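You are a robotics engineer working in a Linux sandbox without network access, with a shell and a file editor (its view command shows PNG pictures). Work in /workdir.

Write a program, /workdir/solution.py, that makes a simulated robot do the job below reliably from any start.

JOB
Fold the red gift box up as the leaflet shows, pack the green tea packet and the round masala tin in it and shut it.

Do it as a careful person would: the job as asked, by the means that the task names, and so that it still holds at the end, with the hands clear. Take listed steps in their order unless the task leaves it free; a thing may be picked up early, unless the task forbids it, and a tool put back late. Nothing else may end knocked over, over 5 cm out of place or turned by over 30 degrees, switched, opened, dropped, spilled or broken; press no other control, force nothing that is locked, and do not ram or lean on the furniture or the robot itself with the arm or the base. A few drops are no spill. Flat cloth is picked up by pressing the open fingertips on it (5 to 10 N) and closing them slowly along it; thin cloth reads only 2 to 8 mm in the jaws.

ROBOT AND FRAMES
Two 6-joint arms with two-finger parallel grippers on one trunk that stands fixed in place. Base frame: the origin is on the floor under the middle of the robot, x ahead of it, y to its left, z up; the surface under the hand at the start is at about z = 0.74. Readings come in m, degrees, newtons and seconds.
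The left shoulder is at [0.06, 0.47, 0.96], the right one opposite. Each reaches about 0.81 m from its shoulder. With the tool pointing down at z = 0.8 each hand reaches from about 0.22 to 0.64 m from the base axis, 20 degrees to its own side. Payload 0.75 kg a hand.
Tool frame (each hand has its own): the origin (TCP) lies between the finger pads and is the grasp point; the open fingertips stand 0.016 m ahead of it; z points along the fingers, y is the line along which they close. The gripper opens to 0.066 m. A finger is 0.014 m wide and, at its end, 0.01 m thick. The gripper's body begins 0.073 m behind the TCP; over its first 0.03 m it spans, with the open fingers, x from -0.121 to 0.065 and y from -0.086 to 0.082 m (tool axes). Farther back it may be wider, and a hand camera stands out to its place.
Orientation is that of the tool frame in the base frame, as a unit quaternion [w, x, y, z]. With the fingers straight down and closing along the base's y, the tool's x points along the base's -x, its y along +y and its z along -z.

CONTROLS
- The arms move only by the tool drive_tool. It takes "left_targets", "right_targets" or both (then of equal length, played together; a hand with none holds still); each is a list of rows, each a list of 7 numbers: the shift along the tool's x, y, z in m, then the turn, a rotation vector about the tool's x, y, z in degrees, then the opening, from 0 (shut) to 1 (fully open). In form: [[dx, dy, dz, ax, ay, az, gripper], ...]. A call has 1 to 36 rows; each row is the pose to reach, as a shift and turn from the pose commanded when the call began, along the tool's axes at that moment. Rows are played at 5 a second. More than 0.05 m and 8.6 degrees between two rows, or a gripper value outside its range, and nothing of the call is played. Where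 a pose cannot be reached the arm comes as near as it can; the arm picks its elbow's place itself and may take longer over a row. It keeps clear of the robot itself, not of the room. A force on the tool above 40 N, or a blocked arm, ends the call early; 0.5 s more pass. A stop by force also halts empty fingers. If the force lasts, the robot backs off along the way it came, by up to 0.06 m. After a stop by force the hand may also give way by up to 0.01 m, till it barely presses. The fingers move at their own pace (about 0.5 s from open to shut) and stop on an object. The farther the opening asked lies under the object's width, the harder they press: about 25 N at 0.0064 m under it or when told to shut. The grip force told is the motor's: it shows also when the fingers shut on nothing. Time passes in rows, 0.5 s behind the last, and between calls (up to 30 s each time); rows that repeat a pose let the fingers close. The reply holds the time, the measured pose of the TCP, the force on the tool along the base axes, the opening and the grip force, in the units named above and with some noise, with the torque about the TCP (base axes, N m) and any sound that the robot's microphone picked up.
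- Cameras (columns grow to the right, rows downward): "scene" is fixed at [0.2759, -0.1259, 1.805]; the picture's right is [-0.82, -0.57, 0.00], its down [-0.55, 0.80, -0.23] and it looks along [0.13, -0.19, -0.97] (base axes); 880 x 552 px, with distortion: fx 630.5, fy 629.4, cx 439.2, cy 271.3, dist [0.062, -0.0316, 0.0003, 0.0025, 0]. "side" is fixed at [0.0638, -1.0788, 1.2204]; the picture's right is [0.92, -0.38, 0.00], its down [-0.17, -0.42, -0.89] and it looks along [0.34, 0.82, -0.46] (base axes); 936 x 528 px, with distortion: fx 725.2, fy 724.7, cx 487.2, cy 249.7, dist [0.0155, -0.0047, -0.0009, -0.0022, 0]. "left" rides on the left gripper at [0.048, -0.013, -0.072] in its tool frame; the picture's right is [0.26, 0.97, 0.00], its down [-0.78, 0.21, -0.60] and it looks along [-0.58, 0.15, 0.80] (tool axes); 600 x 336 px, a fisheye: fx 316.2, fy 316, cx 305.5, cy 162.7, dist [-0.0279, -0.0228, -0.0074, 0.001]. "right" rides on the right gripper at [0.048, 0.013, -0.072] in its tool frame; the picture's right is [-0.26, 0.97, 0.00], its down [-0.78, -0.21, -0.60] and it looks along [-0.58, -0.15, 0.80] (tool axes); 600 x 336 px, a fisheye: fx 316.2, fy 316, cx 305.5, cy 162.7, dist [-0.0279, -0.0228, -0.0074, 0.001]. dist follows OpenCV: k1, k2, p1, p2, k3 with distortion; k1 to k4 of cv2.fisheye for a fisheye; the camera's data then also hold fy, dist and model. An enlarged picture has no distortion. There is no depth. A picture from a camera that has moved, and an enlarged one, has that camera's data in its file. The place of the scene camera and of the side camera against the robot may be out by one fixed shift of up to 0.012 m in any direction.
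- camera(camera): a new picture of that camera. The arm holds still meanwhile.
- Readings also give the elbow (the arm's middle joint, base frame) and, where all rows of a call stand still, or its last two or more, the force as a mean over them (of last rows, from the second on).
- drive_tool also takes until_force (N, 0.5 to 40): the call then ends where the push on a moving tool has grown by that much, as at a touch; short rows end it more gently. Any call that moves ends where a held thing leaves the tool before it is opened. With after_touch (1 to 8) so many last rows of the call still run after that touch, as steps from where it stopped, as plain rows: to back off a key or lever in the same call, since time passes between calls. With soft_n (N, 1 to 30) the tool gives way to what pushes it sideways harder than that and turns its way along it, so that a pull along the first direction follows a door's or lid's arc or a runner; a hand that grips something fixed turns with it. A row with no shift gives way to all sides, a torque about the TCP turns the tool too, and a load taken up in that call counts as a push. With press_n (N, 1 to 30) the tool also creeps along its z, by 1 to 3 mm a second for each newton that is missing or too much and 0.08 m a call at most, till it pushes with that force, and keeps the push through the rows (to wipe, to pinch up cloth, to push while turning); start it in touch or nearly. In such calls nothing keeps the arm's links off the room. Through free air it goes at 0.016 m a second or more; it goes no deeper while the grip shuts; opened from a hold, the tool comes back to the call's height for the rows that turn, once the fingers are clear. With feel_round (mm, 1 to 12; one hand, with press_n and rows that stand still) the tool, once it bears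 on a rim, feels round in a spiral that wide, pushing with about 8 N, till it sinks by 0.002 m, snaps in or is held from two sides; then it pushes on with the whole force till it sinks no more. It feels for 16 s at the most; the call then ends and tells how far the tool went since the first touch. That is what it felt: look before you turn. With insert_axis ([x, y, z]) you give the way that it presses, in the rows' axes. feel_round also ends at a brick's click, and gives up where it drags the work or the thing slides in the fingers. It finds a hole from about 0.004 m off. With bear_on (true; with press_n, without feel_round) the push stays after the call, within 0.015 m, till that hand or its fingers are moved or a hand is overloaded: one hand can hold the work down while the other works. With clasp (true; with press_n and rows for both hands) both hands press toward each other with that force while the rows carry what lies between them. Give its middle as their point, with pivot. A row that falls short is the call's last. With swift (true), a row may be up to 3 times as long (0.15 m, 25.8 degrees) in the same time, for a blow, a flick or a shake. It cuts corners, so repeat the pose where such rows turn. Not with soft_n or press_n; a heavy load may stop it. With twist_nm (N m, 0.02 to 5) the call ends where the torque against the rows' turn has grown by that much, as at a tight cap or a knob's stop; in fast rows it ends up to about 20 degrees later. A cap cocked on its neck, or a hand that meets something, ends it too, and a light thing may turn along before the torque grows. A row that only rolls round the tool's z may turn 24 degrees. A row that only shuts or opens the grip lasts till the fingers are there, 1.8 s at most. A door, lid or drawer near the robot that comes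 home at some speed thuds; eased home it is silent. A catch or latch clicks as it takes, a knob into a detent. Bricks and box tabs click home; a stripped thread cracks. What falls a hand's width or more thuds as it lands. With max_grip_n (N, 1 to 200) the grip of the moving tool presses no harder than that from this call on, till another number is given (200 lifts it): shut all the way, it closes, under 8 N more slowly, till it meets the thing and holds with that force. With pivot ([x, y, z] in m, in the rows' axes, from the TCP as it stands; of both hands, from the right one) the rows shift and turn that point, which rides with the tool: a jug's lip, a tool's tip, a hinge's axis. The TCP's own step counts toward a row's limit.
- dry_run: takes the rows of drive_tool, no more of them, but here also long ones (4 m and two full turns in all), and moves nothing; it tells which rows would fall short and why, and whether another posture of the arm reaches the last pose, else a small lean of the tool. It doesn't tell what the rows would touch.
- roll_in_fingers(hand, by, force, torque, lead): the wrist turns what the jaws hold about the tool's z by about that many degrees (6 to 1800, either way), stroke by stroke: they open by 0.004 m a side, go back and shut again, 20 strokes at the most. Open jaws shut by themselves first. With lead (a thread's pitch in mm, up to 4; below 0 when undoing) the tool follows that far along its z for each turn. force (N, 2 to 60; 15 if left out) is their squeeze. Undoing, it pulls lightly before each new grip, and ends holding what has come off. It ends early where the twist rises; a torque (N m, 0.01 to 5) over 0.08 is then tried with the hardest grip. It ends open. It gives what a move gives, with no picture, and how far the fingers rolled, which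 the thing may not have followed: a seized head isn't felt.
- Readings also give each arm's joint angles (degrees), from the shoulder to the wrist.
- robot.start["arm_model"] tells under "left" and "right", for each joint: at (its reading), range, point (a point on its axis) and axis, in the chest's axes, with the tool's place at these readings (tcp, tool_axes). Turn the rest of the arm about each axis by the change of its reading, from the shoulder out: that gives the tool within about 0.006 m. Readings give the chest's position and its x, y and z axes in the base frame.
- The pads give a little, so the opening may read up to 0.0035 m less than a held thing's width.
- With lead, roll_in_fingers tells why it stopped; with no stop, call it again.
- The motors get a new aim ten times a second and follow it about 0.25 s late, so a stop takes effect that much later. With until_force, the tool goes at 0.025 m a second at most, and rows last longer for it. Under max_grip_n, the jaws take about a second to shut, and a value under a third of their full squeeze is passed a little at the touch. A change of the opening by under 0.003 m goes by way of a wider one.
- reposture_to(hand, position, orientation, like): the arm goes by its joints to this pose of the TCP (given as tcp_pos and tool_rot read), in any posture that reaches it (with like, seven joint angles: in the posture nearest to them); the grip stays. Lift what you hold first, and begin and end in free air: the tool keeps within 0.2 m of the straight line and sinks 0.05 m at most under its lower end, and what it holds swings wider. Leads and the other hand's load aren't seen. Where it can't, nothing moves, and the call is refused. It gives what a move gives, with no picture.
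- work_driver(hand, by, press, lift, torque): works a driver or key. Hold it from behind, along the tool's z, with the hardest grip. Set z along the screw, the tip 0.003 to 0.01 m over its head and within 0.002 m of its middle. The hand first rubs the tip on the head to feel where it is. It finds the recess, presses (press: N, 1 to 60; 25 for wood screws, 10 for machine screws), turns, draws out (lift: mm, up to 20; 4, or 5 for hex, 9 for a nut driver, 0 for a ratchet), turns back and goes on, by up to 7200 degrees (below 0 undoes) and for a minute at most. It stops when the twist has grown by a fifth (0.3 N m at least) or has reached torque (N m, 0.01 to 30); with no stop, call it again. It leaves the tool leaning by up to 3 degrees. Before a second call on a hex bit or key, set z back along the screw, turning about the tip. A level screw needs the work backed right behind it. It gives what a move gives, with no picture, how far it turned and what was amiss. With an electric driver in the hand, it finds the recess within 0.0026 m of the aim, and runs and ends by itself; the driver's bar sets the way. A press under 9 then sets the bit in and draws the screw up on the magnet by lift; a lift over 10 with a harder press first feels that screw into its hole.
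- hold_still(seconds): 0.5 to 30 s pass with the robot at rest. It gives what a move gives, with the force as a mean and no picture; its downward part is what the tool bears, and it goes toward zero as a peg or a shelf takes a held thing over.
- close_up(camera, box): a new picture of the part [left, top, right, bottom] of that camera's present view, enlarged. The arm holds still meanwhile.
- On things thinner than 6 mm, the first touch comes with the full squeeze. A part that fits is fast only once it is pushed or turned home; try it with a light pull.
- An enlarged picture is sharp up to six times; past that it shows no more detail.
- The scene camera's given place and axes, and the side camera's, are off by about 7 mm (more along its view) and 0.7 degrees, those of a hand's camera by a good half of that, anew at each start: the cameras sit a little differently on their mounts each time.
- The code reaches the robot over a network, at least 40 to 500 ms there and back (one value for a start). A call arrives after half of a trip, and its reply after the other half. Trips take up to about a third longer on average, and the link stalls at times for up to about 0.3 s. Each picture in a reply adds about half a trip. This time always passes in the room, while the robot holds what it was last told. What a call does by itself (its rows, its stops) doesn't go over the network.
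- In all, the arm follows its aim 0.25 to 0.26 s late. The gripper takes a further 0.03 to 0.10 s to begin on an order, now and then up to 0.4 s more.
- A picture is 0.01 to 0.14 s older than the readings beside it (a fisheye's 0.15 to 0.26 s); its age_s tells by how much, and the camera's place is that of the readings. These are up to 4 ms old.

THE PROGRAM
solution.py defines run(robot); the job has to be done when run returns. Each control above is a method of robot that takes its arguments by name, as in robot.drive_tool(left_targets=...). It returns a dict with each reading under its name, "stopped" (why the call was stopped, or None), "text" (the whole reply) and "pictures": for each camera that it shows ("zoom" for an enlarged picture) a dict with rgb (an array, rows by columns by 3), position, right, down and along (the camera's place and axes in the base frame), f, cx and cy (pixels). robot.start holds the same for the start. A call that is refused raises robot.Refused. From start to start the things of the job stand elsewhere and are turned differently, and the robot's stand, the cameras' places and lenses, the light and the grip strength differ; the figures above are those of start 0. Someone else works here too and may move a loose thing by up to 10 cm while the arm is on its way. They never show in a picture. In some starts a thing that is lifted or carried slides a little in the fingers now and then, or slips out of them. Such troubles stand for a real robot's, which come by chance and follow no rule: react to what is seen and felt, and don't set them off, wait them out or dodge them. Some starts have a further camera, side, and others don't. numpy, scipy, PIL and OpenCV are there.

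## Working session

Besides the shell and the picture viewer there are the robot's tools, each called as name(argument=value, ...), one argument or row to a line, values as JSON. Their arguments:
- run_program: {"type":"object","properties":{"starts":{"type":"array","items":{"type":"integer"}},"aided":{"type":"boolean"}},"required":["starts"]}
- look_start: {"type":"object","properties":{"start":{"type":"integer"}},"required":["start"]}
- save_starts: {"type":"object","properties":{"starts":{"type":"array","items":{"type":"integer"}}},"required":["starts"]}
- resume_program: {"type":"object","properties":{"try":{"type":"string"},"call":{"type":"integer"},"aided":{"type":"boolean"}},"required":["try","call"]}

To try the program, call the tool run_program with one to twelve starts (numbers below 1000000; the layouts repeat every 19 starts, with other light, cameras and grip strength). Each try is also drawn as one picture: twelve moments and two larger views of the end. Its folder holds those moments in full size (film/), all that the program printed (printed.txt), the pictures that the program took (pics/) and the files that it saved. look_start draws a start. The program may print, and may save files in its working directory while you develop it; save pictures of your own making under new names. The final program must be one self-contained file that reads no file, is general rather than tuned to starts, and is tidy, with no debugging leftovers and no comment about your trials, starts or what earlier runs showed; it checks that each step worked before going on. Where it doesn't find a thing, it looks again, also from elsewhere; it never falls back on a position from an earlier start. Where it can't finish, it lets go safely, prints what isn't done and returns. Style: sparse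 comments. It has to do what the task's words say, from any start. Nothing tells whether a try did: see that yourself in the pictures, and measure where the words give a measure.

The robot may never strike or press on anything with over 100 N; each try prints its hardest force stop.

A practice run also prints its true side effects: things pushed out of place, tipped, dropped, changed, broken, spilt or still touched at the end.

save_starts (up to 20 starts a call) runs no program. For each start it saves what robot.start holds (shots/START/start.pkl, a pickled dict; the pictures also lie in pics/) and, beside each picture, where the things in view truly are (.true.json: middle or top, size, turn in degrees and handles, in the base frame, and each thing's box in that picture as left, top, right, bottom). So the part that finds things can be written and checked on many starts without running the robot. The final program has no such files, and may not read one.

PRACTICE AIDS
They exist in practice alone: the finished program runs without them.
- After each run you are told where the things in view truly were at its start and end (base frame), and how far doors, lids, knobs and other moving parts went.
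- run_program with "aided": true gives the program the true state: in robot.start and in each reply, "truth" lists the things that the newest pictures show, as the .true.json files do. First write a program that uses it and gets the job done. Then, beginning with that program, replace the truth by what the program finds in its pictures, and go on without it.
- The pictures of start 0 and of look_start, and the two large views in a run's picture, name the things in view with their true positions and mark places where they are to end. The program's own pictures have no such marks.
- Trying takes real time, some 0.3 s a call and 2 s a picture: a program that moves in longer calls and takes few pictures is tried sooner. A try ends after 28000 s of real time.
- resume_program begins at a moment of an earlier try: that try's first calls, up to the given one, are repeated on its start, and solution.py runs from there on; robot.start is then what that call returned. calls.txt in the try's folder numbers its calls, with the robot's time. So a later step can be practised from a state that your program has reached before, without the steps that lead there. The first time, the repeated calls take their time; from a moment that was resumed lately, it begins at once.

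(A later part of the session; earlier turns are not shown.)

```bash
cd /workdir && cat src/f_eyes.py src/g_worker.py
```

```text
class Eyes:
    """The cameras, with their places and the arms' joint offsets learned from views of the flat blank."""

    def __init__(self, robot, body):
        self.robot, self.body, self.scene = robot, body, robot.start["pictures"]["scene"]
        self.grey = {name: balance(picture["rgb"]) for name, picture in robot.start["pictures"].items()}
        self.fix = {name: np.zeros(6) for name in (*HANDS, "scene")}
        self.mount, self.sightings, self.places = {}, [], []
        for hand in HANDS:
            (p, R), (eye, C) = body.arm[hand].told, given_pose(robot.start["pictures"][hand])
            self.mount[hand] = (eye - p) @ R, R.T @ C

    def pose(self, camera, q=None, picture=None):
        fix = self.fix[camera]
        if camera == "scene":
            eye, C = given_pose(picture or self.scene)
            return eye + fix[:3], exp(fix[3:]) @ C
        arm, (eye, C) = self.body.arm[camera], self.mount[camera]
        p, R = arm.fk((arm.q if q is None else q) + arm.offset)
        return p + R @ (eye + fix[:3]), R @ exp(fix[3:]) @ C

    def view(self, camera, picture=None, things=()):
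        """A view in which the arms and the things, given as sets of points, are left out."""
        picture = picture or self.robot.camera(camera=camera)["pictures"][camera]
        view = View(picture, *self.pose(camera, picture=picture), self.grey[camera], (1.5, 0.2) if camera == "scene" else (0.7, 0.25))
        parts = list(things)
        for hand, arm in self.body.arm.items():
            p, R, joints, _ = arm.links(arm.q + arm.offset)
            if hand != camera:
                parts += list(p + corners(gripper(arm.width * 1000)).reshape(-1, 8, 3) @ R.T / 1000)
            if camera == "scene":
                ball = 0.035 * np.r_[np.eye(3), -np.eye(3)]
                parts += [np.r_[a + ball, b + ball] for a, b in (joints[1:3], joints[[2, 4]])]
        for part in parts:
            if ((part - view.eye) @ view.R[:, 2]).min() > 0.02:
                view.hide(part)
        view.done_hiding()
        return view

    def zoom(self, points, things=()):
        """The scene camera's view, enlarged to these points."""
        whole = View({**self.scene, "rgb": self.scene["rgb"][:4, :4]}, *self.pose("scene"), self.grey["scene"], None)
        uv, size = whole.pixels(points), V(*self.scene["rgb"].shape[1::-1])
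        half = size * np.clip(((np.ptp(uv, axis=0) + 50) / size).max(), 0.2, 1) / 2
        middle = np.clip((uv.min(0) + uv.max(0)) / 2, half, size - half)
        box = [int(v) for v in (*(middle - half), *(middle + half))]
        return self.view("scene", self.robot.close_up(camera="scene", box=box)["pictures"]["zoom"], things)

    def sight(self, camera, view):
        """Records where the camera stands against the flat blank at its latest place, if that shows well enough."""
        view.slack = (15, 3)
        fit = Fit([view], self.places[-1], {})
        fit.search(48, 9, 8)
        fit.refine({}, (14, 10, 7, 5, 3.5, 2.5, 2, 2), slack=0.001)
        if not fit.holds():
            return False
        origin, B = place(fit.at)
        origin, B = origin + B @ fit.drift[0, :3] / 1000, B @ exp(np.radians(fit.drift[0, 3:]))
        spread = 3 * fit.doubt[3:, 3:] + np.diag(np.repeat((0.3, 0.1) if camera == "scene" else (0.8, 0.2), 3) ** 2)
        q = None if camera == "scene" else self.body.arm[camera].q
        turn = view.R.T @ self.pose(camera, q)[1]
        self.sightings.append((len(self.places) - 1, camera, q, (view.eye - origin) @ B, B.T @ view.R @ turn, np.linalg.inv(np.linalg.cholesky(spread))))
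        return True

    def adjust(self):
        """Fits the blank's places, the cameras' places and the joint offsets to all sightings."""
        arms, places = self.body.arm, np.array(self.places)
        prior = np.r_[np.tile(np.r_[np.radians([1, 1.5, 1.5, 2.5, 2.5, 2.5]), [0.003] * 3, np.radians([0.3] * 3)], 2), [0.009] * 3, np.radians([0.5] * 3)]

        def apply(x):
            for k, hand in enumerate(HANDS):
                arms[hand].offset, self.fix[hand] = (x[:30] * prior)[12 * k:12 * k + 12].reshape(2, 6)
            self.fix["scene"] = x[24:30] * prior[24:]
            return places + x[30:].reshape(-1, 3) * (0.01, 0.01, 1)

        def residuals(x):
            origin, B = place(apply(x))
            rows = [x[:30], 0.01 * x[30:]]
            for k, camera, q, eye, C, weight in self.sightings:
                p, R = self.pose(camera, q)
                r = weight @ np.r_[(p - R @ C.T @ eye - origin[k]) @ B[k] * 1000, np.degrees(log(B[k].T @ R @ C.T))]
                rows.append(r / (1 + r @ r / 40) ** 0.25)
            return np.concatenate(rows)

        before = {hand: arm.offset for hand, arm in arms.items()}
        start = np.r_[np.concatenate([np.r_[arms[h].offset, self.fix[h]] for h in HANDS] + [self.fix["scene"]]) / prior, 0 * places.ravel()]
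        self.places = list(apply(least_squares(residuals, start, ftol=1e-4).x))
        for hand, arm in arms.items():
            arm.aim = arm.aim + arm.offset - before[hand]


def partner(hand):
    return HANDS[hand == "left"]


def between(name, low, high, step=3):
    return [{name: angle} for angle in np.arange(low, high + 0.1, step)]


def thing_corners(name, at, height=0):
    outline = np.array(THINGS[name]) * 1.1
    return to_world(at, np.vstack([np.insert(outline, 2, height + z, 1) for z in (0, 17)]))


class Worker:
    """Moves the hands about the box and keeps track of it."""

    def __init__(self, robot):
        self.robot, self.body = robot, Body(robot)
        self.arm, self.eyes = self.body.arm, Eyes(robot, self.body)
        self.room = Room(self.arm)
        self.at, self.angles, self.unsure = None, {}, []
        self.holding, self.carrying, self.packed, self.calibrated = {}, {}, {}, set()

    def angle(self, name):
        return self.angles.get(name, 0)

    def expect(self, angles, *unsure):
        """The angles that the next move should leave, and the options among which the next look is to choose."""
        self.angles.update(angles)
        self.unsure += unsure

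    def wait(self, seconds=0.5):
        self.body.take(self.robot.hold_still(seconds=seconds))

    def world(self, points, at=None):
        origin, B = place(self.at if at is None else at)
        return [(origin + B @ p / 1000, B @ R, None if g is None else g / 1000, -n * Z if np.isscalar(n) else B @ n) for p, R, g, n in points]

    def go(self, hand, points, step=0.035, limit=None, at=None):
        self.body.move(step=step, limit=limit, **{hand: self.world(points, at)})

    def box_points(self):
        return to_world(self.at, dots(self.angles))

    def obstacles(self, hand):
        other = self.arm[partner(hand)]
        p, R, joints, _ = other.links(other.aim)
        blocks = gripper(other.width * 1000)
        points = [p + np.r_[corners(blocks), blocks.mean(1)] @ R.T / 1000, np.linspace(joints[2], joints[4], 8) - 0.03 * Z, self.room.thing_points()]
        return np.vstack(points + ([] if self.at is None else [self.box_points()]))

    def travel(self, hand, goal, opening=None):
        arm, load = self.arm[hand], hand in self.carrying
        blocks = gripper(1000 * max(opening or 0, arm.width), load)
        nodes, rows = self.room.route(hand, goal, blocks, self.obstacles(hand)), []
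        arm.bias = 0.3 * arm.bias
        for a, b in zip(nodes, nodes[1:]):
            if a[4] * b[4] < 0:
                if rows:
                    self.body.play({hand: rows})
                self.body.repose(hand, b)
                rows = []
                continue
            p, R = arm.fk(np.linspace(a, b, 21))
            turn = np.degrees(np.arccos(np.clip(((R[1:] * R[:-1]).sum((1, 2)) - 1) / 2, -1, 1)))
            n = int(20 * max(np.linalg.norm(np.diff(p, axis=0), axis=1).max() / 0.04, turn.max() / 7.5) * (1.3 if load else 1)) + 1
            rows += [(q, arm.grip, 0 * Z) for q in np.linspace(a, b, n + 1)[1:]]
        rows.append((goal, arm.grip, 0 * Z))
        if opening is not None and not load:
            rows[len(rows) // 2:] = [(q, opening, push) for q, _, push in rows[len(rows) // 2:]]
        self.body.play({hand: rows}, None if load else 200)

    def travel_to(self, hand, point, flip, at=None):
        p, R, opening, _ = self.world([point], at)[0]
        self.travel(hand, self.arm[hand].ik(p, R, flip)[0], opening)

    def park(self, hand):
        arm = self.arm[hand]
        p = V(0.3, 0.42 if hand == "left" else -0.47, 1.0)
        q = arm.ik(p, rot(Z, 40 if hand == "left" else -40) @ DOWN, False)[0]
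        if np.abs(q - arm.aim).max() > 0.1:
            self.travel(hand, q)

    def withdraw(self, hand):
        """Opens the hand where it is and draws it back."""
        arm = self.arm[hand]
        p, R = arm.pose()
        if self.room.clearance(arm, arm.aim, gripper(1000 * arm.width), self.obstacles(hand))[0] > 25 and p[2] > BOARD_Z + 0.04:
            return
        opening = min(max(arm.width + 0.008, 0.024), OPEN)
        self.body.play({hand: [(arm.q + arm.offset, arm.grip, 0 * Z)] * 2})
        self.body.move(step=0.012, limit=200, **{hand: [(p + 0.002 * Z, R, g) for g in (opening / 2 + arm.width / 2, opening, opening)]})
        for away in (Z - R[:, 2], -R[:, 2], Z):
            try:
                return self.body.move(step=0.015, **{hand: [(p + 0.07 * unit(away), R)]})
            except Trouble:
                continue

    def postures(self, hand, targets, far):
        """Of random postures that aim the hand's camera at the targets from these distances, the clear ones."""
        arm, rng = self.arm[hand], np.random.default_rng(len(far))
        roll, bearing, tilt, flip = rng.random((4, len(far)))
        R = about(2, 2 * np.pi * bearing) @ about(1, np.radians(58) * tilt) @ about(2, 2 * np.pi * roll) @ DOWN
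        eye = self.eyes.mount[hand][0]
        ray = R @ unit(-eye * (0.8, 1, 1))
        p = targets - ray * far[:, None] - R @ eye
        q, room = arm.ik(p, R, flip < 0.25)
        ok = np.flatnonzero((room > 0.1) & (np.abs(q[:, 4]) > 0.35) & (p[:, 2] > 0.82) & (ray[:, 2] < -0.5))[:350]
        gap, outline = self.room.clearance(arm, q[ok], gripper(66), self.obstacles(hand)[::3])
        ok = ok[(gap > 38) & (outline[..., 2].min(-1) > 0.8)]
        return q[ok], far[ok]

    def viewpoints(self, hand, count):
        """A tour of postures, as unlike as can be, from which the hand's camera sees the blank."""
        arm, (far, aside) = self.arm[hand], np.random.default_rng(0).random((2, 3000))
        targets = to_world(self.at, V(0, 60, 0)) + aside[:, None] * 0.1 * unit((arm.shoulder - place(self.at)[0]) * (1, 1, 0))
        q, far = self.postures(hand, targets, 0.2 + 0.25 * far ** 2)
        q, chosen = q[far <= np.percentile(far, 55)] if len(q) > 40 else q, [arm.aim]
        for k in range(min(count, len(q))):
            unlike = np.linalg.norm((q[:, None] - chosen) * (3, 3, 3, 1, 1.5, 0.7), axis=-1).min(1)
            chosen.append(q[(unlike * ((q[:, 4] < 0) == (hand == "right" and k >= count - 2))).argmax()])
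        tour = [chosen.pop(0)]
        while chosen:
            tour.append(chosen.pop(np.argmin([np.abs(c - tour[-1]).max() + 9 * (c[4] * tour[-1][4] < 0) for c in chosen])))
        return tour[1:]

    def lookout(self, hand, focus, elsewhere):
        """A posture from which the hand's camera sees this point of the box and that leaves the scene camera its view."""
        arm, target = self.arm[hand], to_world(self.at, V(*focus))
        q, far = self.postures(hand, target, np.linspace(0.21, 0.42, 2500 + elsewhere)[np.random.default_rng(0).permutation(2500)])
        if not len(q):
            return arm.aim
        p, R, joints, _ = arm.links(q)
        eye, scene = to_local(self.at, p + R @ self.eyes.mount[hand][0]) - focus, self.eyes.pose("scene")[0]
        blocks = gripper(66)
        body = np.concatenate([p[:, None] + np.r_[corners(blocks), blocks.mean(1)] @ np.swapaxes(R, 1, 2) / 1000,
                               np.linspace(joints[:, 2], joints[:, 4], 12, axis=1)], 1)

        def shadow(points):
            return ((points - scene) / (points - scene)[..., 2:])[..., :2]

        hidden = (cKDTree(shadow(self.box_points())).query(shadow(body), distance_upper_bound=0.02)[0] < 1).mean(1)
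        way = np.abs((q - arm.aim) * (2, 2, 2, 1, 1, 1)).max(1) + 2 * (q[:, 4] * arm.aim[4] < 0)
        bearing = eye / np.linalg.norm(eye, axis=1)[:, None]
        behind = np.maximum(bearing[:, 1] + 0.25, 0) * (self.angle("back") > 45)
        cost = 2.5 * hidden + 6 * far + 3 * behind + 3 * np.abs(bearing[:, 2] - 0.78) + (-0.3 if elsewhere else 0.35) * way
        return q[cost.argmin()]

    def views(self, *hands, whole=False):
        self.wait()
        things = [thing_corners(name, at) for name, at in self.room.things.items()]
        things += [thing_corners(name, self.in_world(at), 2) for name, at in self.packed.items()]
        for hand in self.carrying:
            p, R = self.arm[hand].pose()
            things.append(p + corners(gripper(64, True)[-1:]) @ R.T / 1000)
        scene = self.eyes.view("scene", things=things) if whole else self.eyes.zoom(self.box_points(), things)
        return [scene] + [self.eyes.view(hand, things=things) for hand in hands]

    def in_world(self, local):
        return V(*to_world(self.at, V(*local[:2], 0))[0, :2], self.at[2] + local[2])

    def in_box(self, at):
        return V(*to_local(self.at, place(at)[0])[0, :2], at[2] - self.at[2])

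    def believe(self, fit):
        self.at, self.angles, self.unsure = fit.at, fit.angles, []

    def look(self, hand="right", focus=(0, 0, 30)):
        """Finds the box's place and angles anew: near where it was, else all round, else from elsewhere."""
        for tries in range(4):
            if tries == 2 and partner(hand) not in self.holding:
                self.park(partner(hand))
            self.travel(hand, self.lookout(hand, focus, tries // 2))
            unsure = self.unsure + [between("lid", self.angle("lid") - 10, self.angle("lid") + 10, 2)] * bool(self.angle("back") > 20)
            views = self.views(hand)
            fit = Fit(views, self.at, self.angles)
            fit.track(unsure, 35)
            if fit.holds():
                self.believe(fit)
                return views
            fit = Fit(self.views(whole=True) + views[1:], self.at, self.angles)
            fit.track(unsure, 130)
            if fit.holds():
                self.at = fit.at
        raise Trouble("the box doesn't look as it should")

    def glance(self, hand):
        """A last look from where the hand stands, before it touches the box."""
        views = self.views(hand)
        fit = Fit(views, self.at, self.angles)
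        fit.refine({name: 1.5 for name in self.angles}, (10, 7, 5, 3.5, 2.5, 2), slack=3)
        if not fit.holds(25):
            raise Trouble("the box has moved")
        self.believe(fit)
        return views

    def reach(self, hand, make, variants=((),)):
        """Takes the hand to the start of the best of the paths make(*variant), and gives that variant."""
        margins = np.array([self.room.margin(hand, make(*variant), self.at[None], tall_points(self.angles))[0] for variant in variants])
        merit = np.minimum(margins, 12) - 0.2 * np.arange(len(variants))[:, None] - 2.0 * ((self.arm[hand].aim[4] < 0) != V(0, 1))
        k, flip = np.unravel_index((merit - 99 * (margins < 0)).argmax(), merit.shape)
        if margins[k, flip] < -1:
            raise Trouble("the %s hand doesn't reach the box" % hand)
        self.travel_to(hand, key_poses(make(*variants[k]))[0], flip)
        self.glance(hand)
        self.go(hand, key_poses(make(*variants[k]))[:1])
        self.body.settle(hand, tol=0.0012)
        return variants[k]

    def enter(self, hand, make, *variants, step=0.012):
        """Reaches the best path, follows it to the box, and gives the path."""
        path = make(*self.reach(hand, make, variants or ((),)))
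        self.go(hand, path["enter"][1:], step)
        return path

    def hold(self, hand, make, *variants):
        if hand not in self.holding:
            path = self.enter(hand, make, *variants)
            self.body.settle(hand, tol=0.0015, tries=1 + (make is pin_path))
            self.holding[hand] = self.world(path["leave"])
            self.go(hand, path["hold"], 0.004)

    def let_go(self):
        for hand in list(self.holding):
            self.body.move(step=0.015, **{hand: self.holding.pop(hand)})
            self.park(hand)

    def slide(self, hand, path, flip, way):
        self.park(partner(hand))
        self.travel_to(hand, path["enter"][0], flip)
        self.glance(hand)
        way = way + (self.at - way[0]) * np.linspace(1, 0, len(way))[:, None]
        self.go(hand, path["enter"][:1])
        self.body.settle(hand, tol=0.0015, tries=2)
        self.go(hand, path["enter"][1:], 0.012)
        self.go(hand, path["hold"], 0.004, 15)
        held, flat = path["hold"][-1], not has_handle(self.angles)
        count = int(distance(way[1:], way[:-1]).sum() / (7 if flat else 13)) + 2
        rows = np.array([np.interp(np.linspace(0, 1, count), np.linspace(0, 1, len(way)), column) for column in way.T]).T
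        points = [self.world([held if flat else raised(held, 2)], at)[0] for at in rows]
        # A pressed blank drags on the board, and the arm must lead by that force.
        points = [(*b[:3], b[3] - 0.3 * b[3][2] * (b[0] - a[0]) / (np.linalg.norm(b[0] - a[0]) + 1e-4)) for a, b in zip(points, points[1:])]
        try:
            self.body.move(**{hand: points + points[-1:]})
        finally:
            p, R = self.arm[hand].pose()
            self.at = rows[1 + np.argmin([np.linalg.norm(point[0] - p) + 0.1 * np.linalg.norm(point[1] - R) for point in points])]
        self.go(hand, path["leave"], 0.015, 200)
        if hand == "left":
            self.park(hand)
        self.look()

    def plan(self, teams, near):
        self.check_things()
        return plan_station(self.room, self.at, self.angles, teams, near)

    def bring(self, teams, near=None):
        """Slides the box to where one of the teams of hands can do its work, and tells which."""
        for slides in range(5):
            margins = [team_margin(self.room, team, self.at[None], self.angles)[0] for team in teams]
            if max(margins) > (0.5 if slides or self.holding else 3) and self.room.standing(self.at[None], self.angles, 12)[0] > -15:
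                return int(np.argmax(margins))
            if self.holding:
                self.let_go()
                self.look()
            team, slide = self.plan(teams, near)
            if slide is None:
                return team
            self.slide(*slide)
        raise Trouble("the box doesn't stay where it is slid")

    def find_blank(self):
        self.wait()
        view = self.eyes.view("scene")
        fit = Fit([view], red_middle(view) * (1, 1, 0), {})
        fit.search(130, 180, 13)
        fit.search(15, 6, 5)
        fit.refine({})
        if not fit.holds(100):
            raise Trouble("the flat box is not in sight")
        self.believe(fit)
        return view

    def find_thing(self, name):
        """Looks all over the board and round it, first by the scene camera and then by the hands' cameras."""
        self.room.things.pop(name, None)
        for camera in ("scene", *HANDS):
            for hand in set(HANDS) - set(self.holding):
                self.park(hand)
            self.wait()
            view = self.eyes.view(camera)
            for _ in range(3 if camera == "scene" else 1):
                at, score = find_thing(view, name, self.room.board, 480)
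                view.hide(thing_corners(name, at))
                if camera == "scene":
                    at, score = find_thing(self.eyes.zoom(to_world(at, V((-60, -60, 17), (60, 60, 17)))), name, at, 24)
                if score > 0.45:
                    self.room.things[name] = at
                    return
        raise Trouble("the %s is not in sight" % name)

    def check_things(self):
        """Sees whether the loose things still lie where they did."""
        view = self.eyes.view("scene") if self.room.things else None
        for name, near in list(self.room.things.items()):
            at, score = find_thing(view, name, near, 120)
            if score > 0.4:
                self.room.things[name] = at
            elif view.sample(view.free, to_world(near, V(0, 0, 17)))[0] > 0.5:
                self.find_thing(name)

    def calibrate(self, hand):
        """Learns the hand's joint offsets and its camera's place from views of the flat blank."""
        eyes = self.eyes
        self.park(partner(hand))
        self.park(hand)
        self.find_blank()
        first, good = len(eyes.sightings), 0
        eyes.places.append(self.at)
        eyes.sight("scene", eyes.zoom(self.box_points()))
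        for q in self.viewpoints(hand, 15 if hand == "right" else 11):
            self.travel(hand, q, OPEN)
            self.wait()
            if eyes.sight(hand, eyes.view(hand)):
                good += 1
                if good in (1, 3):
                    eyes.adjust()
        eyes.adjust()
        self.park(hand)
        view = self.find_blank()
        if good < 5 or distance(self.at, eyes.places[-1]) > 5:
            del eyes.sightings[first:]
            eyes.adjust()
        else:
            self.calibrated.add(hand)
        self.room.board = find_board(view, self.room.board)
```

```bash
cd /workdir && cat src/h_job.py src/z_dev.py; cat e60.py e51.py mk.sh lg.sh
```

```text
WORK = V(0.39, -0.14)


def side_options(s, outers, bends, share):
    return [{("outer", s): outer, ("rim", s): share * bend, ("inner", s): (1 - share) * bend} for outer in outers for bend in bends]


def side_team(s, ears, roll, holder):
    paths = [inner_flap(s).path(), back_ear_path(s), front_ear_path(s)] * ears + [raise_side_path(s, 0, 17), roll_side_path(s)] * roll
    return [("right", [path]) for path in paths] + [("left", [holder(-s)])]


class Job(Worker):
    """Each step tells True if its work is done; else it makes one move toward that and looks at the outcome."""

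    def get_ready(self, hand):
        if hand in self.calibrated:
            return True
        if self.room.board is None:
            view = self.eyes.view("scene", self.eyes.scene)
            self.room.board = find_board(view, red_middle(view))
            for name, arm in self.arm.items():
                self.body.repose(name, arm.aim)
        self.calibrate(hand)

    def clear_place(self):
        for name in THINGS:
            if name not in self.room.things and not self.carrying:
                self.find_thing(name)
        near = [name for name, at in self.room.things.items() if np.linalg.norm(at[:2] - WORK) < 0.225]
        if not near and not self.carrying:
            return True
        self.set_aside(near[0] if near else None)

    def lift_flap(self, flaps, angle):
        flap, = self.reach("right", Flap.path, [(flap,) for flap in flaps])
        arm, length = self.arm["right"], flap.length
        inset, lean, push = min(9, (66 - length * cosd(angle)) / 2 + 1.5), -2.2 if angle < 7 else -0.6, 19
        self.go("right", [flap.pose(inset, lean, 66, up=9)], 0.02)
        self.body.settle("right")
        self.go("right", [flap.pose(inset, lean, 66, n, up) for n, up in ((0, 2), (push / 3, 0.5), (push, 0), (push, 0))], 0.004)
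        # The tool rocks till the pinning finger bears enough of a load that the squeeze can't make slip.
        for k in range(8):
            pinned = k > 0 and (lean > -1 or arm.torque @ place(self.at)[1] @ flap.axis < 0.15)
            if pinned and (arm.force[2] > 18.5 or push >= 30):
                break
            lean, push = lean + 0.25 * (not pinned), min(push + 0.7 * (21.5 - arm.force[2]) * (k > 0), 30)
            self.go("right", [flap.pose(inset, lean, 66, push)])
        self.go("right", [flap.pose(inset, lean, 66, push, 0, length * cosd(angle) + inset - 10)] * 4, limit=10)
        inset = np.clip(1000 * arm.width + 1 - length * cosd(angle), 0, 14)

        def edge(a):
            return V(inset + 10 + length * cosd(a), length * sind(a) - 1)

        # The edge creeps off the fingertip, so the lift is brisk.
        up, rows = edge(angle) @ (-sind(lean), cosd(lean)), []
        for e in map(edge, np.arange(angle + 8, 85, 8)):
            lean, width = np.degrees(np.arctan2(e[1], e[0]) - np.arcsin(up / np.linalg.norm(e))), np.sqrt(e @ e - up * up) - 10
            rows.append(flap.pose(inset, lean, width, np.interp(lean, (10, 40), (0.9 * push, 0.72 * push)), 0, max(width - 11, 0)))
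            if lean > flap.lean:
                break
        self.body.move(turn=8, right=self.world(rows))
        self.wait(1.5)
        free = [flap.pose(inset, lean, *w) for w in ((width, 5), (width / 2 + 33, 5), (66, 5), (66, 0, 5), (66, 0, 10))]
        self.go("right", free + [backed(free[-1], 20), backed(free[-1], 40)], limit=200)

    def raise_wall(self, wall):
        """An ear is lifted and serves as the handle."""
        angle = self.angle(wall)
        if angle > 80:
            return True
        ears = {s: self.angle((wall + " ear", s)) for s in (1, -1)}
        sides = [s for s in ears if ears[s] > max(6, ears[-s]) and angle < 20] or list(ears)
        lifted = {s: angle >= 20 or ears[s] > 24 for s in sides}
        teams = [[("right", [end_wall_path(wall, s, angle, ears[s] if lifted[s] else 32)])] * bool(lifted[s] or wall == "back")
                 + [("right", [flap.path() for flap in ear_flaps(wall, s)])] * (not lifted[s]) for s in sides]
        s = sides[self.bring(teams, (0.35, -0.15, -104) if wall == "back" else (0.39, -0.14, -60) if has_handle(self.angles) else None)]
        ear = wall + " ear", s
        if lifted[s]:
            path = self.enter("right", end_wall_path, (wall, s, angle, ears[s]))
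            self.expect({wall: 85, ear: 0}, between(wall, 0, 100, 2), between(ear, -24, 60, 4))
            self.go("right", path["shut"], 0.004)
            self.body.move(turn=5, right=self.world(path["bend"]))
            self.wait(6)
            self.go("right", path["ease"] + path["leave"])
        else:
            self.expect({}, between(ear, 0, 60))
            self.lift_flap(ear_flaps(wall, s), ears[s])
            self.expect({ear: 28})
        self.look(focus=(60 * s, 50 * END[wall], 30))

    def bend(self, s):
        return self.angle(("rim", s)) + self.angle(("inner", s))

    def to_side(self, s, ears=True):
        """Side 1 gets its ears first and is rolled last; the left hand holds the box from the other side."""
        holder = pin_path if self.angle(("outer", -s)) < 10 else clamp_path
        self.bring([side_team(s, ears, s < 0 or not ears, holder)], (0.37, -0.14, -98) if s > 0 else (0.39, -0.14, 85))
        return holder

    def crease_side(self, s):
        bend = self.bend(s)
        if bend > 13:
            return True
        self.let_go()
        self.to_side(s)
        self.lift_flap([inner_flap(s)], bend)
        self.expect({("rim", s): 4, ("inner", s): 12}, side_options(s, [0], range(0, 49, 3), 0.28))
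        self.look(focus=(150 * s, 0, 10))

    def fold_ear(self, wall, s):
        ear = wall + " ear", s
        if self.angle(ear) > 79:
            return True
        self.hold("left", self.to_side(s), (-s,))
        path = self.enter("right", *((back_ear_path, (s,)) if wall == "back" else (front_ear_path, (s, self.angle(ear) - 4))), step=0.015)
        self.expect({ear: 87}, between(wall, 68, 100, 2), between(ear, -9, 111))
        self.go("right", path.get("shut", []) + path["bend"], 0.008)
        self.wait(5)
        self.go("right", path["ease"] + path["leave"], 0.015)
        self.look(focus=(70 * s, 0, 30))

    def roll_side(self, s):
        outer, bend = self.angle(("outer", s)), self.bend(s)
        if outer > 85 and bend > 165:
            return True
        self.hold("left", self.to_side(s, ears=False), (-s,))
        options = side_options(s, range(0, 101, 8), range(15, 160, 12), 0.5) + side_options(s, (87, 90, 93), [180], 0.5)
        if bend < 55:
            path = self.enter("right", raise_side_path, (s, outer, bend))
            self.body.settle("right")
            self.expect({("outer", s): 51, ("rim", s): 42, ("inner", s): 32}, options)
            self.go("right", path["raise"], 0.006)
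            self.wait(2)
            self.go("right", path["ease"], 0.015)
            self.go("right", path["crease"], 0.006)
            self.go("right", path["leave"], 0.012)
        else:
            path, top = self.enter("right", roll_side_path, (s,)), press_side_path(s)
            self.expect({(name, s): 90 for name in ("outer", "rim", "inner", "front ear", "back ear")}, options)
            self.go("right", path["roll"], 0.006)
            self.go("right", path["squeeze"], limit=22)
            self.go("right", path["leave"] + top["enter"][:1] * 3 + top["enter"][1:], 0.02, 200)
            self.body.settle("right", tol=0.001)
            self.go("right", top["press"], 0.003)
            self.go("right", top["leave"], 0.012)
        self.look(focus=(85 * s, 0, 40))

    def grasps(self, name, leans):
        """Per hand that reaches the thing, its best way to pick it up: (hand, turn, lean, flip), the best first."""
        found, points = [], np.vstack([self.box_points()[::2], self.room.thing_points(name)])
        for hand in HANDS:
            ways = [(min(margin, 14) - 0.2 * abs(lean - leans[0]) - 4 * flip + 9 * (hand in self.calibrated), hand, turn, lean, flip)
                    for lean in leans for turn in range(0, 360, 30 if name == TIN else 180)
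                    for flip, margin in enumerate(self.room.margin(hand, pick_path(name, turn, lean), self.room.things[name][None], points=points)[0]) if margin > 1]
            found += [max(ways)] if ways else []
        return [way[1:] for way in sorted(found, reverse=True)]

    def has(self, hand, name):
        return abs(1000 * self.arm[hand].width - (54.5 if name == TIN else 50.5)) < 5

    def pick(self, name, hand, turn, lean, flip):
        path, near = pick_path(name, turn, lean), self.room.things[name]
        self.travel_to(hand, path["enter"][0], flip, near)
        self.wait()
        at, score = find_thing(self.eyes.view(hand), name, near, 42)
        at[2] = near[2] + (at[2] - near[2] + 90) % 180 - 90 if name == TEA else near[2]
        if score < 0.4:
            return self.find_thing(name)
        self.room.things[name] = at
        if distance(at, near) > 20:
            return
        self.go(hand, path["enter"][:2], 0.02, at=at)
        self.body.settle(hand, tol=0.001)
        self.go(hand, path["enter"][2:] * 2, 0.008, at=at)
        self.go(hand, opened(path["enter"][-1], 30, *[0] * 6), limit=16, at=at)
        del self.room.things[name]
        self.carrying[hand] = name, turn, lean
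        self.go(hand, [opened(point, 0)[0] for point in path["leave"]], 0.015, at=at)
        self.check_load()

    def check_load(self):
        for hand, (name, _, _) in list(self.carrying.items()):
            if not self.has(hand, name):
                del self.carrying[hand]
                raise Trouble("the %s is not in the hand" % name)

    def set_down(self, hand, path, at=None):
        above, near, end = path["enter"]
        self.go(hand, opened(above, 0) + opened(near, 0), 0.012, at=at)
        self.body.settle(hand, tol=0.001)
        self.go(hand, opened(end, 0, 0), 0.005, at=at)
        del self.carrying[hand]
        self.go(hand, [end] * 4 + path["leave"], 0.012, 200, at)

    def get_at(self, name):
        """Rakes a thing in that lies too far out, or else slides the box away from it."""
        at, points = self.room.things[name], np.vstack([self.box_points()[::2], self.room.thing_points(name)])
        hand = min(HANDS, key=lambda hand: np.linalg.norm((at - self.arm[hand].shoulder)[:2]))
        out = (at - self.arm[hand].shoulder)[:2]
        for aside in (0, 20, -20, 40, -40) if np.linalg.norm(out) > 0.57 else ():
            ground = V(*at[:2], np.degrees(np.arctan2(out[1], out[0])) + aside)
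            length = np.clip(1000 * (np.linalg.norm(out) - 0.55) / cosd(aside), 35, 110)
            extent, end = to_local(ground, thing_corners(name, at))[:, 0].max(), to_world(ground, -length * X)
            for path in (rake_path(extent, length, lean) for lean in (30, 40, 50)):
                if self.room.off_board(end) < -28 and self.room.margin(hand, path, ground[None], points=points)[0, 0] > 1:
                    self.travel_to(hand, path["enter"][0], False, ground)
                    self.body.settle(hand, tol=0.0015)
                    self.go(hand, path["enter"] + path["pull"] + path["leave"], 0.008, at=ground)
                    return self.find_thing(name)
        slide = self.plan([[]], self.at + 0.15 * unit((self.at - at) * (1, 1, 0)))[1]
        if slide is None:
            raise Trouble("no hand reaches the %s" % name)
        self.slide(*slide)

    def set_aside(self, name):
        """Lays the thing, or the one in a hand, on a free part of the board from where it can be packed."""
        if not self.carrying:
            grasps = self.grasps(name, (15, 0, 30, 40))
            if not grasps:
                return self.get_at(name)
            self.pick(name, *grasps[0])
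        for hand, (name, turn, lean) in list(self.carrying.items()):
            grid = np.stack(np.meshgrid(np.arange(-375, 376, 30), np.arange(-165, 166, 33), 0), -1).reshape(-1, 3)
            spots, points = to_world(self.room.board, grid)[:, :2], np.vstack([self.box_points()[::3], self.room.thing_points()])
            free = cKDTree(points[:, :2]).query(spots)[0]
            sight = np.linspace(np.insert(spots, 2, BOARD_Z, 1), self.eyes.pose("scene")[0], 40, axis=1)[:, 1:]
            spots = np.array([(*spot, yaw) for spot in spots[(free > 0.072) & (self.room.open_air(sight) > 20)] for yaw in range(0, 360, 30)])
            path, flip = pick_path(name, turn, lean), int(self.arm[hand].aim[4] < 0)
            margin = self.room.margin(hand, path, spots, points=points)[:, flip]
            box_at_work = [(*(WORK + 0.13 * V(cosd(a), sind(a))), z) for a in range(0, 360, 30) for z in (0.8, 0.89, 0.97)]
            points = np.vstack([box_at_work, self.room.thing_points()])
            later = np.max([self.room.margin(hand, pick_path(name, t, LEAN[name]), spots, points=points).max(-1) for t in (0, 180)], 0)
            margin = np.minimum(margin, later)
            if margin.max() < 2:
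                raise Trouble("there is no free place for the %s" % name)
            spot = spots[(np.minimum(margin, 10) + 120 * np.minimum(np.linalg.norm(spots[:, :2] - WORK, axis=1), 0.42) - 99 * (margin < 2)).argmax()]
            self.travel_to(hand, path["enter"][0], flip, spot)
            self.check_load()
            self.set_down(hand, path, spot)
            self.room.things[name] = spot
            self.park(hand)
            self.check_things()

    def find_packed(self, name, views, near):
        at, score = max((find_thing(view, name, self.in_world(near), 54, 2) for view in views), key=lambda found: found[1])
        if score > 0.35 and (np.abs(self.in_box(at)[:2]) < (62, 36)).all():
            self.packed[name] = self.in_box(at)
        else:
            self.packed.pop(name, None)

    def pack(self, name):
        if name in self.packed:
            return True
        self.let_go()
        s = -1 if TIN in self.packed and self.packed[TIN][0] < 0 else 1
        middle = berth(name, s)

        def team(hand):
            return [(hand, [path]) for path in [pack_path(name, middle)] + [nudge_path(s, *middle[:2])] * (name == TIN)]

        if self.carrying and team_margin(self.room, team(*self.carrying), self.at[None], self.angles)[0] < 0:
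            return self.set_aside(name)
        if not self.carrying:
            if name not in self.room.things:
                self.find_thing(name)
                if (np.abs(self.in_box(self.room.things[name])[:2]) < (62, 36)).all():
                    self.packed[name] = self.in_box(self.room.things.pop(name))
                    return None
            hands = [grasp[0] for grasp in self.grasps(name, [LEAN[name]])]
            if not hands:
                return self.set_aside(name)
            hand = hands[self.bring([team(hand) for hand in hands])]
            self.park(partner(hand))
            for grasp in self.grasps(name, [LEAN[name]]):
                if grasp[0] == hand:
                    self.pick(name, *grasp)
        for hand in list(self.carrying):
            self.reach(hand, pack_path, [(name, middle)])
            self.check_load()
            at, score = find_thing(self.eyes.view(hand), name, self.in_world(middle), 18, 88)
            slip = (self.in_box(at) - middle)[:2] * (score > 0.4)
            self.set_down(hand, pack_path(name, middle[:2] - slip * (0, 1)))
            self.find_packed(name, self.look(hand, (0, 0, 0)), middle)

    def make_room(self):
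        """Pushes the tin to one side of the box, so that the packet can lie beside it."""
        if TEA in self.packed or TIN not in self.packed or abs(self.packed[TIN][0]) > 35:
            return True
        x, y, _ = self.packed[TIN]
        variant = -1 if x < 0 else 1, x, np.clip(y, -10, 18)
        hand = HANDS[self.bring([[(hand, [nudge_path(*variant)])] for hand in HANDS])]
        self.park(partner(hand))
        path = self.enter(hand, nudge_path, variant)
        self.go(hand, path["push"], 0.004)
        self.go(hand, path["leave"], 0.012)
        self.find_packed(TIN, self.look(hand, (0, 0, 0)), V(40 * variant[0], y, 0))

    def fold_wing(self, s):
        wing = "wing", s
        if self.angle(wing) > 85:
            return True

        def sweep():
            return wing_path(s, lid_offset(self.angles, 112))

        hand = HANDS[self.bring([[(hand, [sweep()]), (partner(hand), [clamp_path(-s)])] for hand in HANDS])]
        self.park(hand)
        self.hold(partner(hand), clamp_path, (-s,))
        path = self.enter(hand, sweep, step=0.015)
        self.expect({wing: 91}, between(wing, -9, 120))
        self.go(hand, path["bend"], 0.008)
        self.wait(5)
        self.go(hand, path["ease"] + path["leave"], 0.012)
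        self.let_go()
        self.look(hand, (40 * s, 40, 100))

    def lid_paths(self, *makes):
        return [[("right", [make(sign, self.angle("back"), self.angle("lid")) for sign in (1, -1)]) for make in makes]]

    def on_lid(self, make):
        return self.enter("right", lambda sign: make(sign, self.angle("back"), self.angle("lid"), self.angle("tuck")), (1,), (-1,))

    def fold_tuck(self):
        if self.angle("tuck") > 38:
            return True
        self.park("left")
        self.bring(self.lid_paths(tuck_path, shut_path), (0.41, -0.14, -88))
        path = self.on_lid(tuck_path)
        self.expect({"tuck": 47}, between("tuck", -6, 90))
        self.go("right", path["shut"] + path["bend"])
        self.wait(4)
        self.go("right", path["ease"] + path["leave"])
        self.look(focus=(0, 30, 110))

    def shut_lid(self):
        if self.angle("back") + self.angle("lid") > 176:
            return True
        self.bring(self.lid_paths(shut_path), (0.41, -0.14, -88))
        path = self.on_lid(shut_path)
        self.expect({"lid": 90, "tuck": 90, "back": 90}, between("lid", -9, 96), between("tuck", 30, 130, 5))
        self.go("right", path["fold"], 0.005)
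        self.body.settle("right", tol=0.0015)
        self.go("right", path["carry"], 0.012)
        self.go("right", path["press"], 0.012)
        self.wait(4)
        self.go("right", path["leave"], 0.01)
        self.look(focus=(0, 0, 50))

    def hands_off(self):
        for hand in sorted(set(HANDS) - set(self.carrying), key=lambda hand: hand in self.holding):
            try:
                self.let_go() if hand in self.holding else self.withdraw(hand)
            except (Trouble, self.robot.Refused):
                self.holding.pop(hand, None)

    def achieve(self, step, *args, moves=10):
        """Repeats a step till its work is done. After trouble the hands let go and the box is looked at anew."""
        lost, reason = False, "it didn't come out right"
        for _ in range(moves):
            try:
                if lost and self.calibrated:
                    self.look("left" if "right" in self.carrying else "right")
                    self.check_load()
                lost = False
                if step(*args):
                    return
            except (Trouble, self.robot.Refused) as trouble:
                lost, reason = True, str(trouble)
                self.hands_off()
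        raise Trouble(reason)

    def steps(self):
        return [
            ("finding the box and the things", self.get_ready, "right"),
            ("clearing a place", self.clear_place),
            ("laying the blank in reach", self.get_ready, "left"),
            ("the front wall", self.raise_wall, "front"),
            ("the back wall", self.raise_wall, "back"),
            *[step for s in (1, -1) for step in (("creasing a side", self.crease_side, s), ("a back ear", self.fold_ear, "back", s), ("a front ear", self.fold_ear, "front", s))],
            ("the left side wall", self.roll_side, -1),
            ("the right side wall", self.roll_side, 1),
            ("packing the tin", self.pack, TIN),
            ("making room for the tea", self.make_room),
            ("packing the tea", self.pack, TEA),
            ("the left wing", self.fold_wing, -1),
            ("the right wing", self.fold_wing, 1),
            ("the tuck flap", self.fold_tuck),
            ("shutting the lid", self.shut_lid),
        ]

    def finish(self):
        self.hands_off()
        for move in [lambda: self.set_aside(None)] * bool(self.carrying) + [lambda: self.park("left"), lambda: self.park("right")]:
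            try:
                move()
            except (Trouble, self.robot.Refused) as trouble:
                print("While clearing away:", trouble)

    def work(self, first=0):
        steps = self.steps()
        for k, (_, step, *args) in list(enumerate(steps))[first:]:
            try:
                self.achieve(step, *args)
            except Trouble as trouble:
                print("Stopped: %s. Not done: %s." % (trouble, ", ".join(dict.fromkeys(step[0] for step in steps[k:]))))
                break
        self.finish()


import time, pickle, traceback, os
np.set_printoptions(precision=3,suppress=True,linewidth=200)
LOG=open('log.txt','a')
def note(*a): print(*a,file=LOG,flush=True)
TN={'front':'front wall','back':'back wall','lid':'lid','tuck':'tuck flap'}
for _s,_w in ((1,'right'),(-1,'left')):
    for _k,_v in (('front ear','front ear'),('back ear','back ear'),('wing','lid wing'),('outer','outer wall'),('rim','wall top'),('inner','inner wall')): TN[_k,_s]=_w+' '+_v
def short(n): return n[0] if isinstance(n,str) else ''.join(w[0] for w in n[0].split())+'+-'[n[1]<0]
class Spy:
    def __init__(s,robot):
        s._r=robot; s.start=robot.start; s.Refused=robot.Refused; s.n=0; s.T={}; s.clock=0; s.upd(robot.start); s.trace=open('trace.txt','a')
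    def upd(s,r):
        s.clock=r.get('clock',s.clock)
        for t in r.get('truth') or []: s.T[t['name'].replace('red gift box','').strip()]=dict(t,n=s.n)
    def angles(s,since=-1): return {k:s.T[v]['now'] for k,v in TN.items() if v in s.T and s.T[v]['n']>=since}
    def told(s,since=-1): return ' '.join('%s%.0f'%(short(k),a) for k,a in s.angles(since).items() if abs(a)>1.5)
    def __getattr__(s,k):
        f=getattr(s._r,k)
        def g(**a):
            try: r=f(**a)
            except s.Refused as e: note('  REFUSED',s.n,k,str(e)[:150]); raise
            s.n+=1; s.upd(r)
            if r.get('stopped'): note('  STOP',s.n,r['stopped'][:110])
            for m in re.findall(r'heard:.*|.*out of reach.*',r['text']): note('  TEXT',s.n,m[:170])
            if k in('drive_tool','hold_still'):
                h='left' if 'left_targets' in a else 'right'; b=s.T.get('',{})
                print(s.n,'%.0f'%s.clock,h[0] if k=='drive_tool' else '.',len(a.get(h+'_targets',[])),'F',*np.round(r[h+'_ft_force']).astype(int),'w%.1f/%.0f'%(r[h+'_grip_width']*1000,r[h+'_grip_force']),s.told(s.n),*([b['centre'][:2],b['yaw'],'tilt%d'%b['tilt'] if b['tilt'] else ''] if b.get('n')==s.n else []),file=s.trace,flush=True)
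            return r
        return g
    def at(s,n=''): t=s.T[n]; return V(*t['centre'][:2],t['yaw'])
def dump(name,obj): pickle.dump(obj,open(name+'.pkl','wb'))
def pack_view(v): return dict(pic={**v.picture,'rgb':cv2.imencode('.png',v.picture['rgb'])[1]},eye=v.eye,R=v.R,slack=v.slack,free=cv2.imencode('.png',v.free.astype(np.uint8))[1],grey=v.grey)
AID=True; STOP_AFTER=99; MAXFAIL=3
class Halt(BaseException): pass
_holds=Fit.holds; _find=find_thing; DEV=None
def holds(fit,least=60):
    ok=_holds(fit,least); d=DEV
    if d.mode:
        f,n=(c.sum() for c in fit.score()); d.count='%d/%d%s'%(f,n,'' if ok else ' NOHOLD')
        if not ok and not AID: note('  ',d.mode,d.robot.n,d.count)
        return ok or AID
    return ok
Fit.holds=holds
def find_thing(view,name,near,span,height=0):
    at,score=_find(view,name,near,span,height); d=DEV; e=''
    if name in d.robot.T and d.frame:
        t=d.true(name); e=np.round((at-t)*(1000,1000,1),1); e[2]=(e[2]+90)%180-90 if name==TEA else 0
    note('   thing',d.robot.n,name[6:9],span,height,'score %.2f'%score,'err',e)
    if span<100: dump('thing%04d'%d.robot.n+('z' if view.slack[0]>1 else ''),dict(view=pack_view(view),name=name,near=near,span=span,height=height,true=d.true(name) if len(e) else None))
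    return at,score
class Dev(Job):
    mode=None; frame=None; index=0; fails=0
    def true(s,n=''):
        a,b=s.frame; t=s.robot.at(n); return V(*(b[:2]+(rot(Z,b[2]-a[2])@V(*(t-a)[:2],0))[:2]),t[2]+b[2]-a[2])
    def calibrate(s,hand):
        super().calibrate(hand)
        if '' in s.robot.T: s.frame=(s.robot.at(),s.eyes.places[-1].copy())
        note(' calib',hand,len(s.eyes.sightings),s.calibrated,np.degrees(s.arm[hand].offset).round(1),(s.eyes.fix[hand][:3]*1000).round(1))
    def views(s,*a,**k):
        s.since=s.robot.n+2; v=super().views(*a,**k); R=s.robot
        dump('look%04d'%R.n,dict(mode=s.mode,views=[pack_view(x) for x in v],at=s.at,angles=dict(s.angles),unsure=s.unsure,true=s.true() if s.frame else None,tangles=R.angles(),fresh=list(R.angles(s.since)),step=s.index)); return v
    def look(s,*a,**k):
        s.mode='look'
        try: return super().look(*a,**k)
        finally: s.mode=None
    def glance(s,*a):
        s.mode='glance'
        try: return super().glance(*a)
        finally: s.mode=None
    def believe(s,fit):
        R=s.robot
        if s.mode and s.frame:
            t=s.true(); e=np.r_[to_local(t,place(fit.at)[0])[0,:2],turn_between(t[2],fit.at[2])]; fresh=R.angles(s.since)
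            bad={k:fit.angles.get(k,0)-a for k,a in fresh.items() if abs(fit.angles.get(k,0)-a)>3}
            fix=AID and (np.hypot(*e[:2])>3.5 or abs(e[2])>1.5 or any(abs(x)>7 for k,x in bad.items() if k[0] not in('rim','inner')) or any(abs(bad.get(('rim',u),0)+bad.get(('inner',u),0))>9 for u in(1,-1)))
            note('  ',s.mode,R.n,'t%.0f'%R.clock,s.count,'e',*e.round(1),*['%s%+.0f'%(short(k),x) for k,x in bad.items()],'FIXED' if fix else '',('| '+R.told()) if s.mode=='look' else '')
            if fix:
                if np.hypot(*e[:2])>3.5 or abs(e[2])>1.5: fit.at=V(*t[:2],fit.at[2]-e[2])
                fit.angles.update({k:a for k,a in fresh.items() if k in fit.angles or abs(a)>3})
        elif s.mode: note('  ',s.mode,R.n,'t%.0f'%R.clock,s.count,fit.at,*['%s%.0f'%(short(k),a) for k,a in fit.angles.items() if abs(a)>1.5 and s.mode=='look'])
        super().believe(fit)
    def slide(s,h,path,flip,way):
        note('  slide',s.robot.n,h,path['hold'][-1][0].round(),flip,way[0],way[-1]); super().slide(h,path,flip,way)
        note('  slid off by',np.round((s.at-way[-1])*(1000,1000,1),1))
    def parts(s): return dict(job=s,body=s.body,eyes=s.eyes,room=s.room,**s.arm)
    def save(s):
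        skip=('robot','body','eyes','room','arm','arms','reply','scene')
        dump('state%04d'%s.robot.n,dict({k:{a:b for a,b in o.__dict__.items() if a not in skip} for k,o in s.parts().items()},n=s.robot.n,T=s.robot.T))
    def achieve(s,step,*args,**k):
        s.index=[i for i,x in enumerate(s.steps()) if x[1]==step and tuple(x[2:])==args][0]
        if s.index>STOP_AFTER: raise Halt
        def logged(*a):
            s.save(); note('STEP',s.index,step.__name__,*a,'call',s.robot.n,'t%.0f'%s.robot.clock)
            try: return step(*a)
            except (Trouble,s.robot.Refused) as e:
                note('  TROUBLE',s.robot.n,e,[f.name for f in traceback.extract_tb(e.__traceback__)][1:6]); s.fails+=1
                if s.fails>MAXFAIL: raise Halt
                raise
        return super().achieve(logged,*args,**k)
def dev_run(robot,states=None):
    global DEV
    robot=Spy(robot)
    if 'pictures' in robot.start and len(robot.start['pictures'])>2: dump('start',robot.start); DEV=d=Dev(robot)
    else:
        f=states if isinstance(states,str) else min(states,key=lambda f:np.abs(pickle.load(open('/workdir/runs/'+f+'.pkl','rb'))['right']['told'][0]-Arm(robot.start,'right').told[0]).sum())
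        S=pickle.load(open('/workdir/runs/'+f+'.pkl','rb')); now=robot.start; robot.start=pickle.load(open('/workdir/runs/'+f.split('/')[0]+'/start.pkl','rb')); dump('start',robot.start)
        DEV=d=Dev(robot)
        for k,o in d.parts().items(): o.__dict__.update(S[k])
        d.fails=0; robot.n=S['n']; robot.T=S['T']; robot.upd(now); d.body.take(now); note('RESUMED',f)
    try: d.work(d.index)
    except Halt: note('HALT')
    except Exception: note(traceback.format_exc())
    note('END',robot.n,'t%.0f'%robot.clock,robot.told())
def warm(robot):
    """Fresh start with the calibration of an earlier run of the same start."""
    global DEV
    import glob
    robot=Spy(robot); dump('start',robot.start)
    f=[f for f in sorted(glob.glob('/workdir/calib/*.pkl')) if np.abs(np.array(pickle.load(open(f,'rb'))['key'])-robot.start['pictures']['scene']['position']).max()<1e-4][0]
    S=pickle.load(open(f,'rb')); DEV=d=Dev(robot); note('WARM',f)
    d.eyes.__dict__.update(S['eyes']); d.room.board=S['room']['board']; d.calibrated=S['job']['calibrated']; d.frame=S['job'].get('frame')
    for h,arm in d.arm.items(): arm.offset=S[h]['offset']; arm.sync(); d.body.repose(h,arm.aim)
    d.park('left'); d.park('right'); d.find_blank()
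    return d
def run(robot):
    try:
        d=warm(robot); d.work(1)
    except Halt: note('HALT')
    except Exception: note(traceback.format_exc())
    note('END',DEV.robot.n,'t%.0f'%DEV.robot.clock,DEV.robot.told())
def run(robot): dev_run(robot)
cat src/[a-y]_*.py src/z_dev.py $1 > solution.py
R=$(ls -d runs/* | tail -1); date; cut -c1-${1:-170} $R/log.txt; tail -n 8 $R/printed.txt
```

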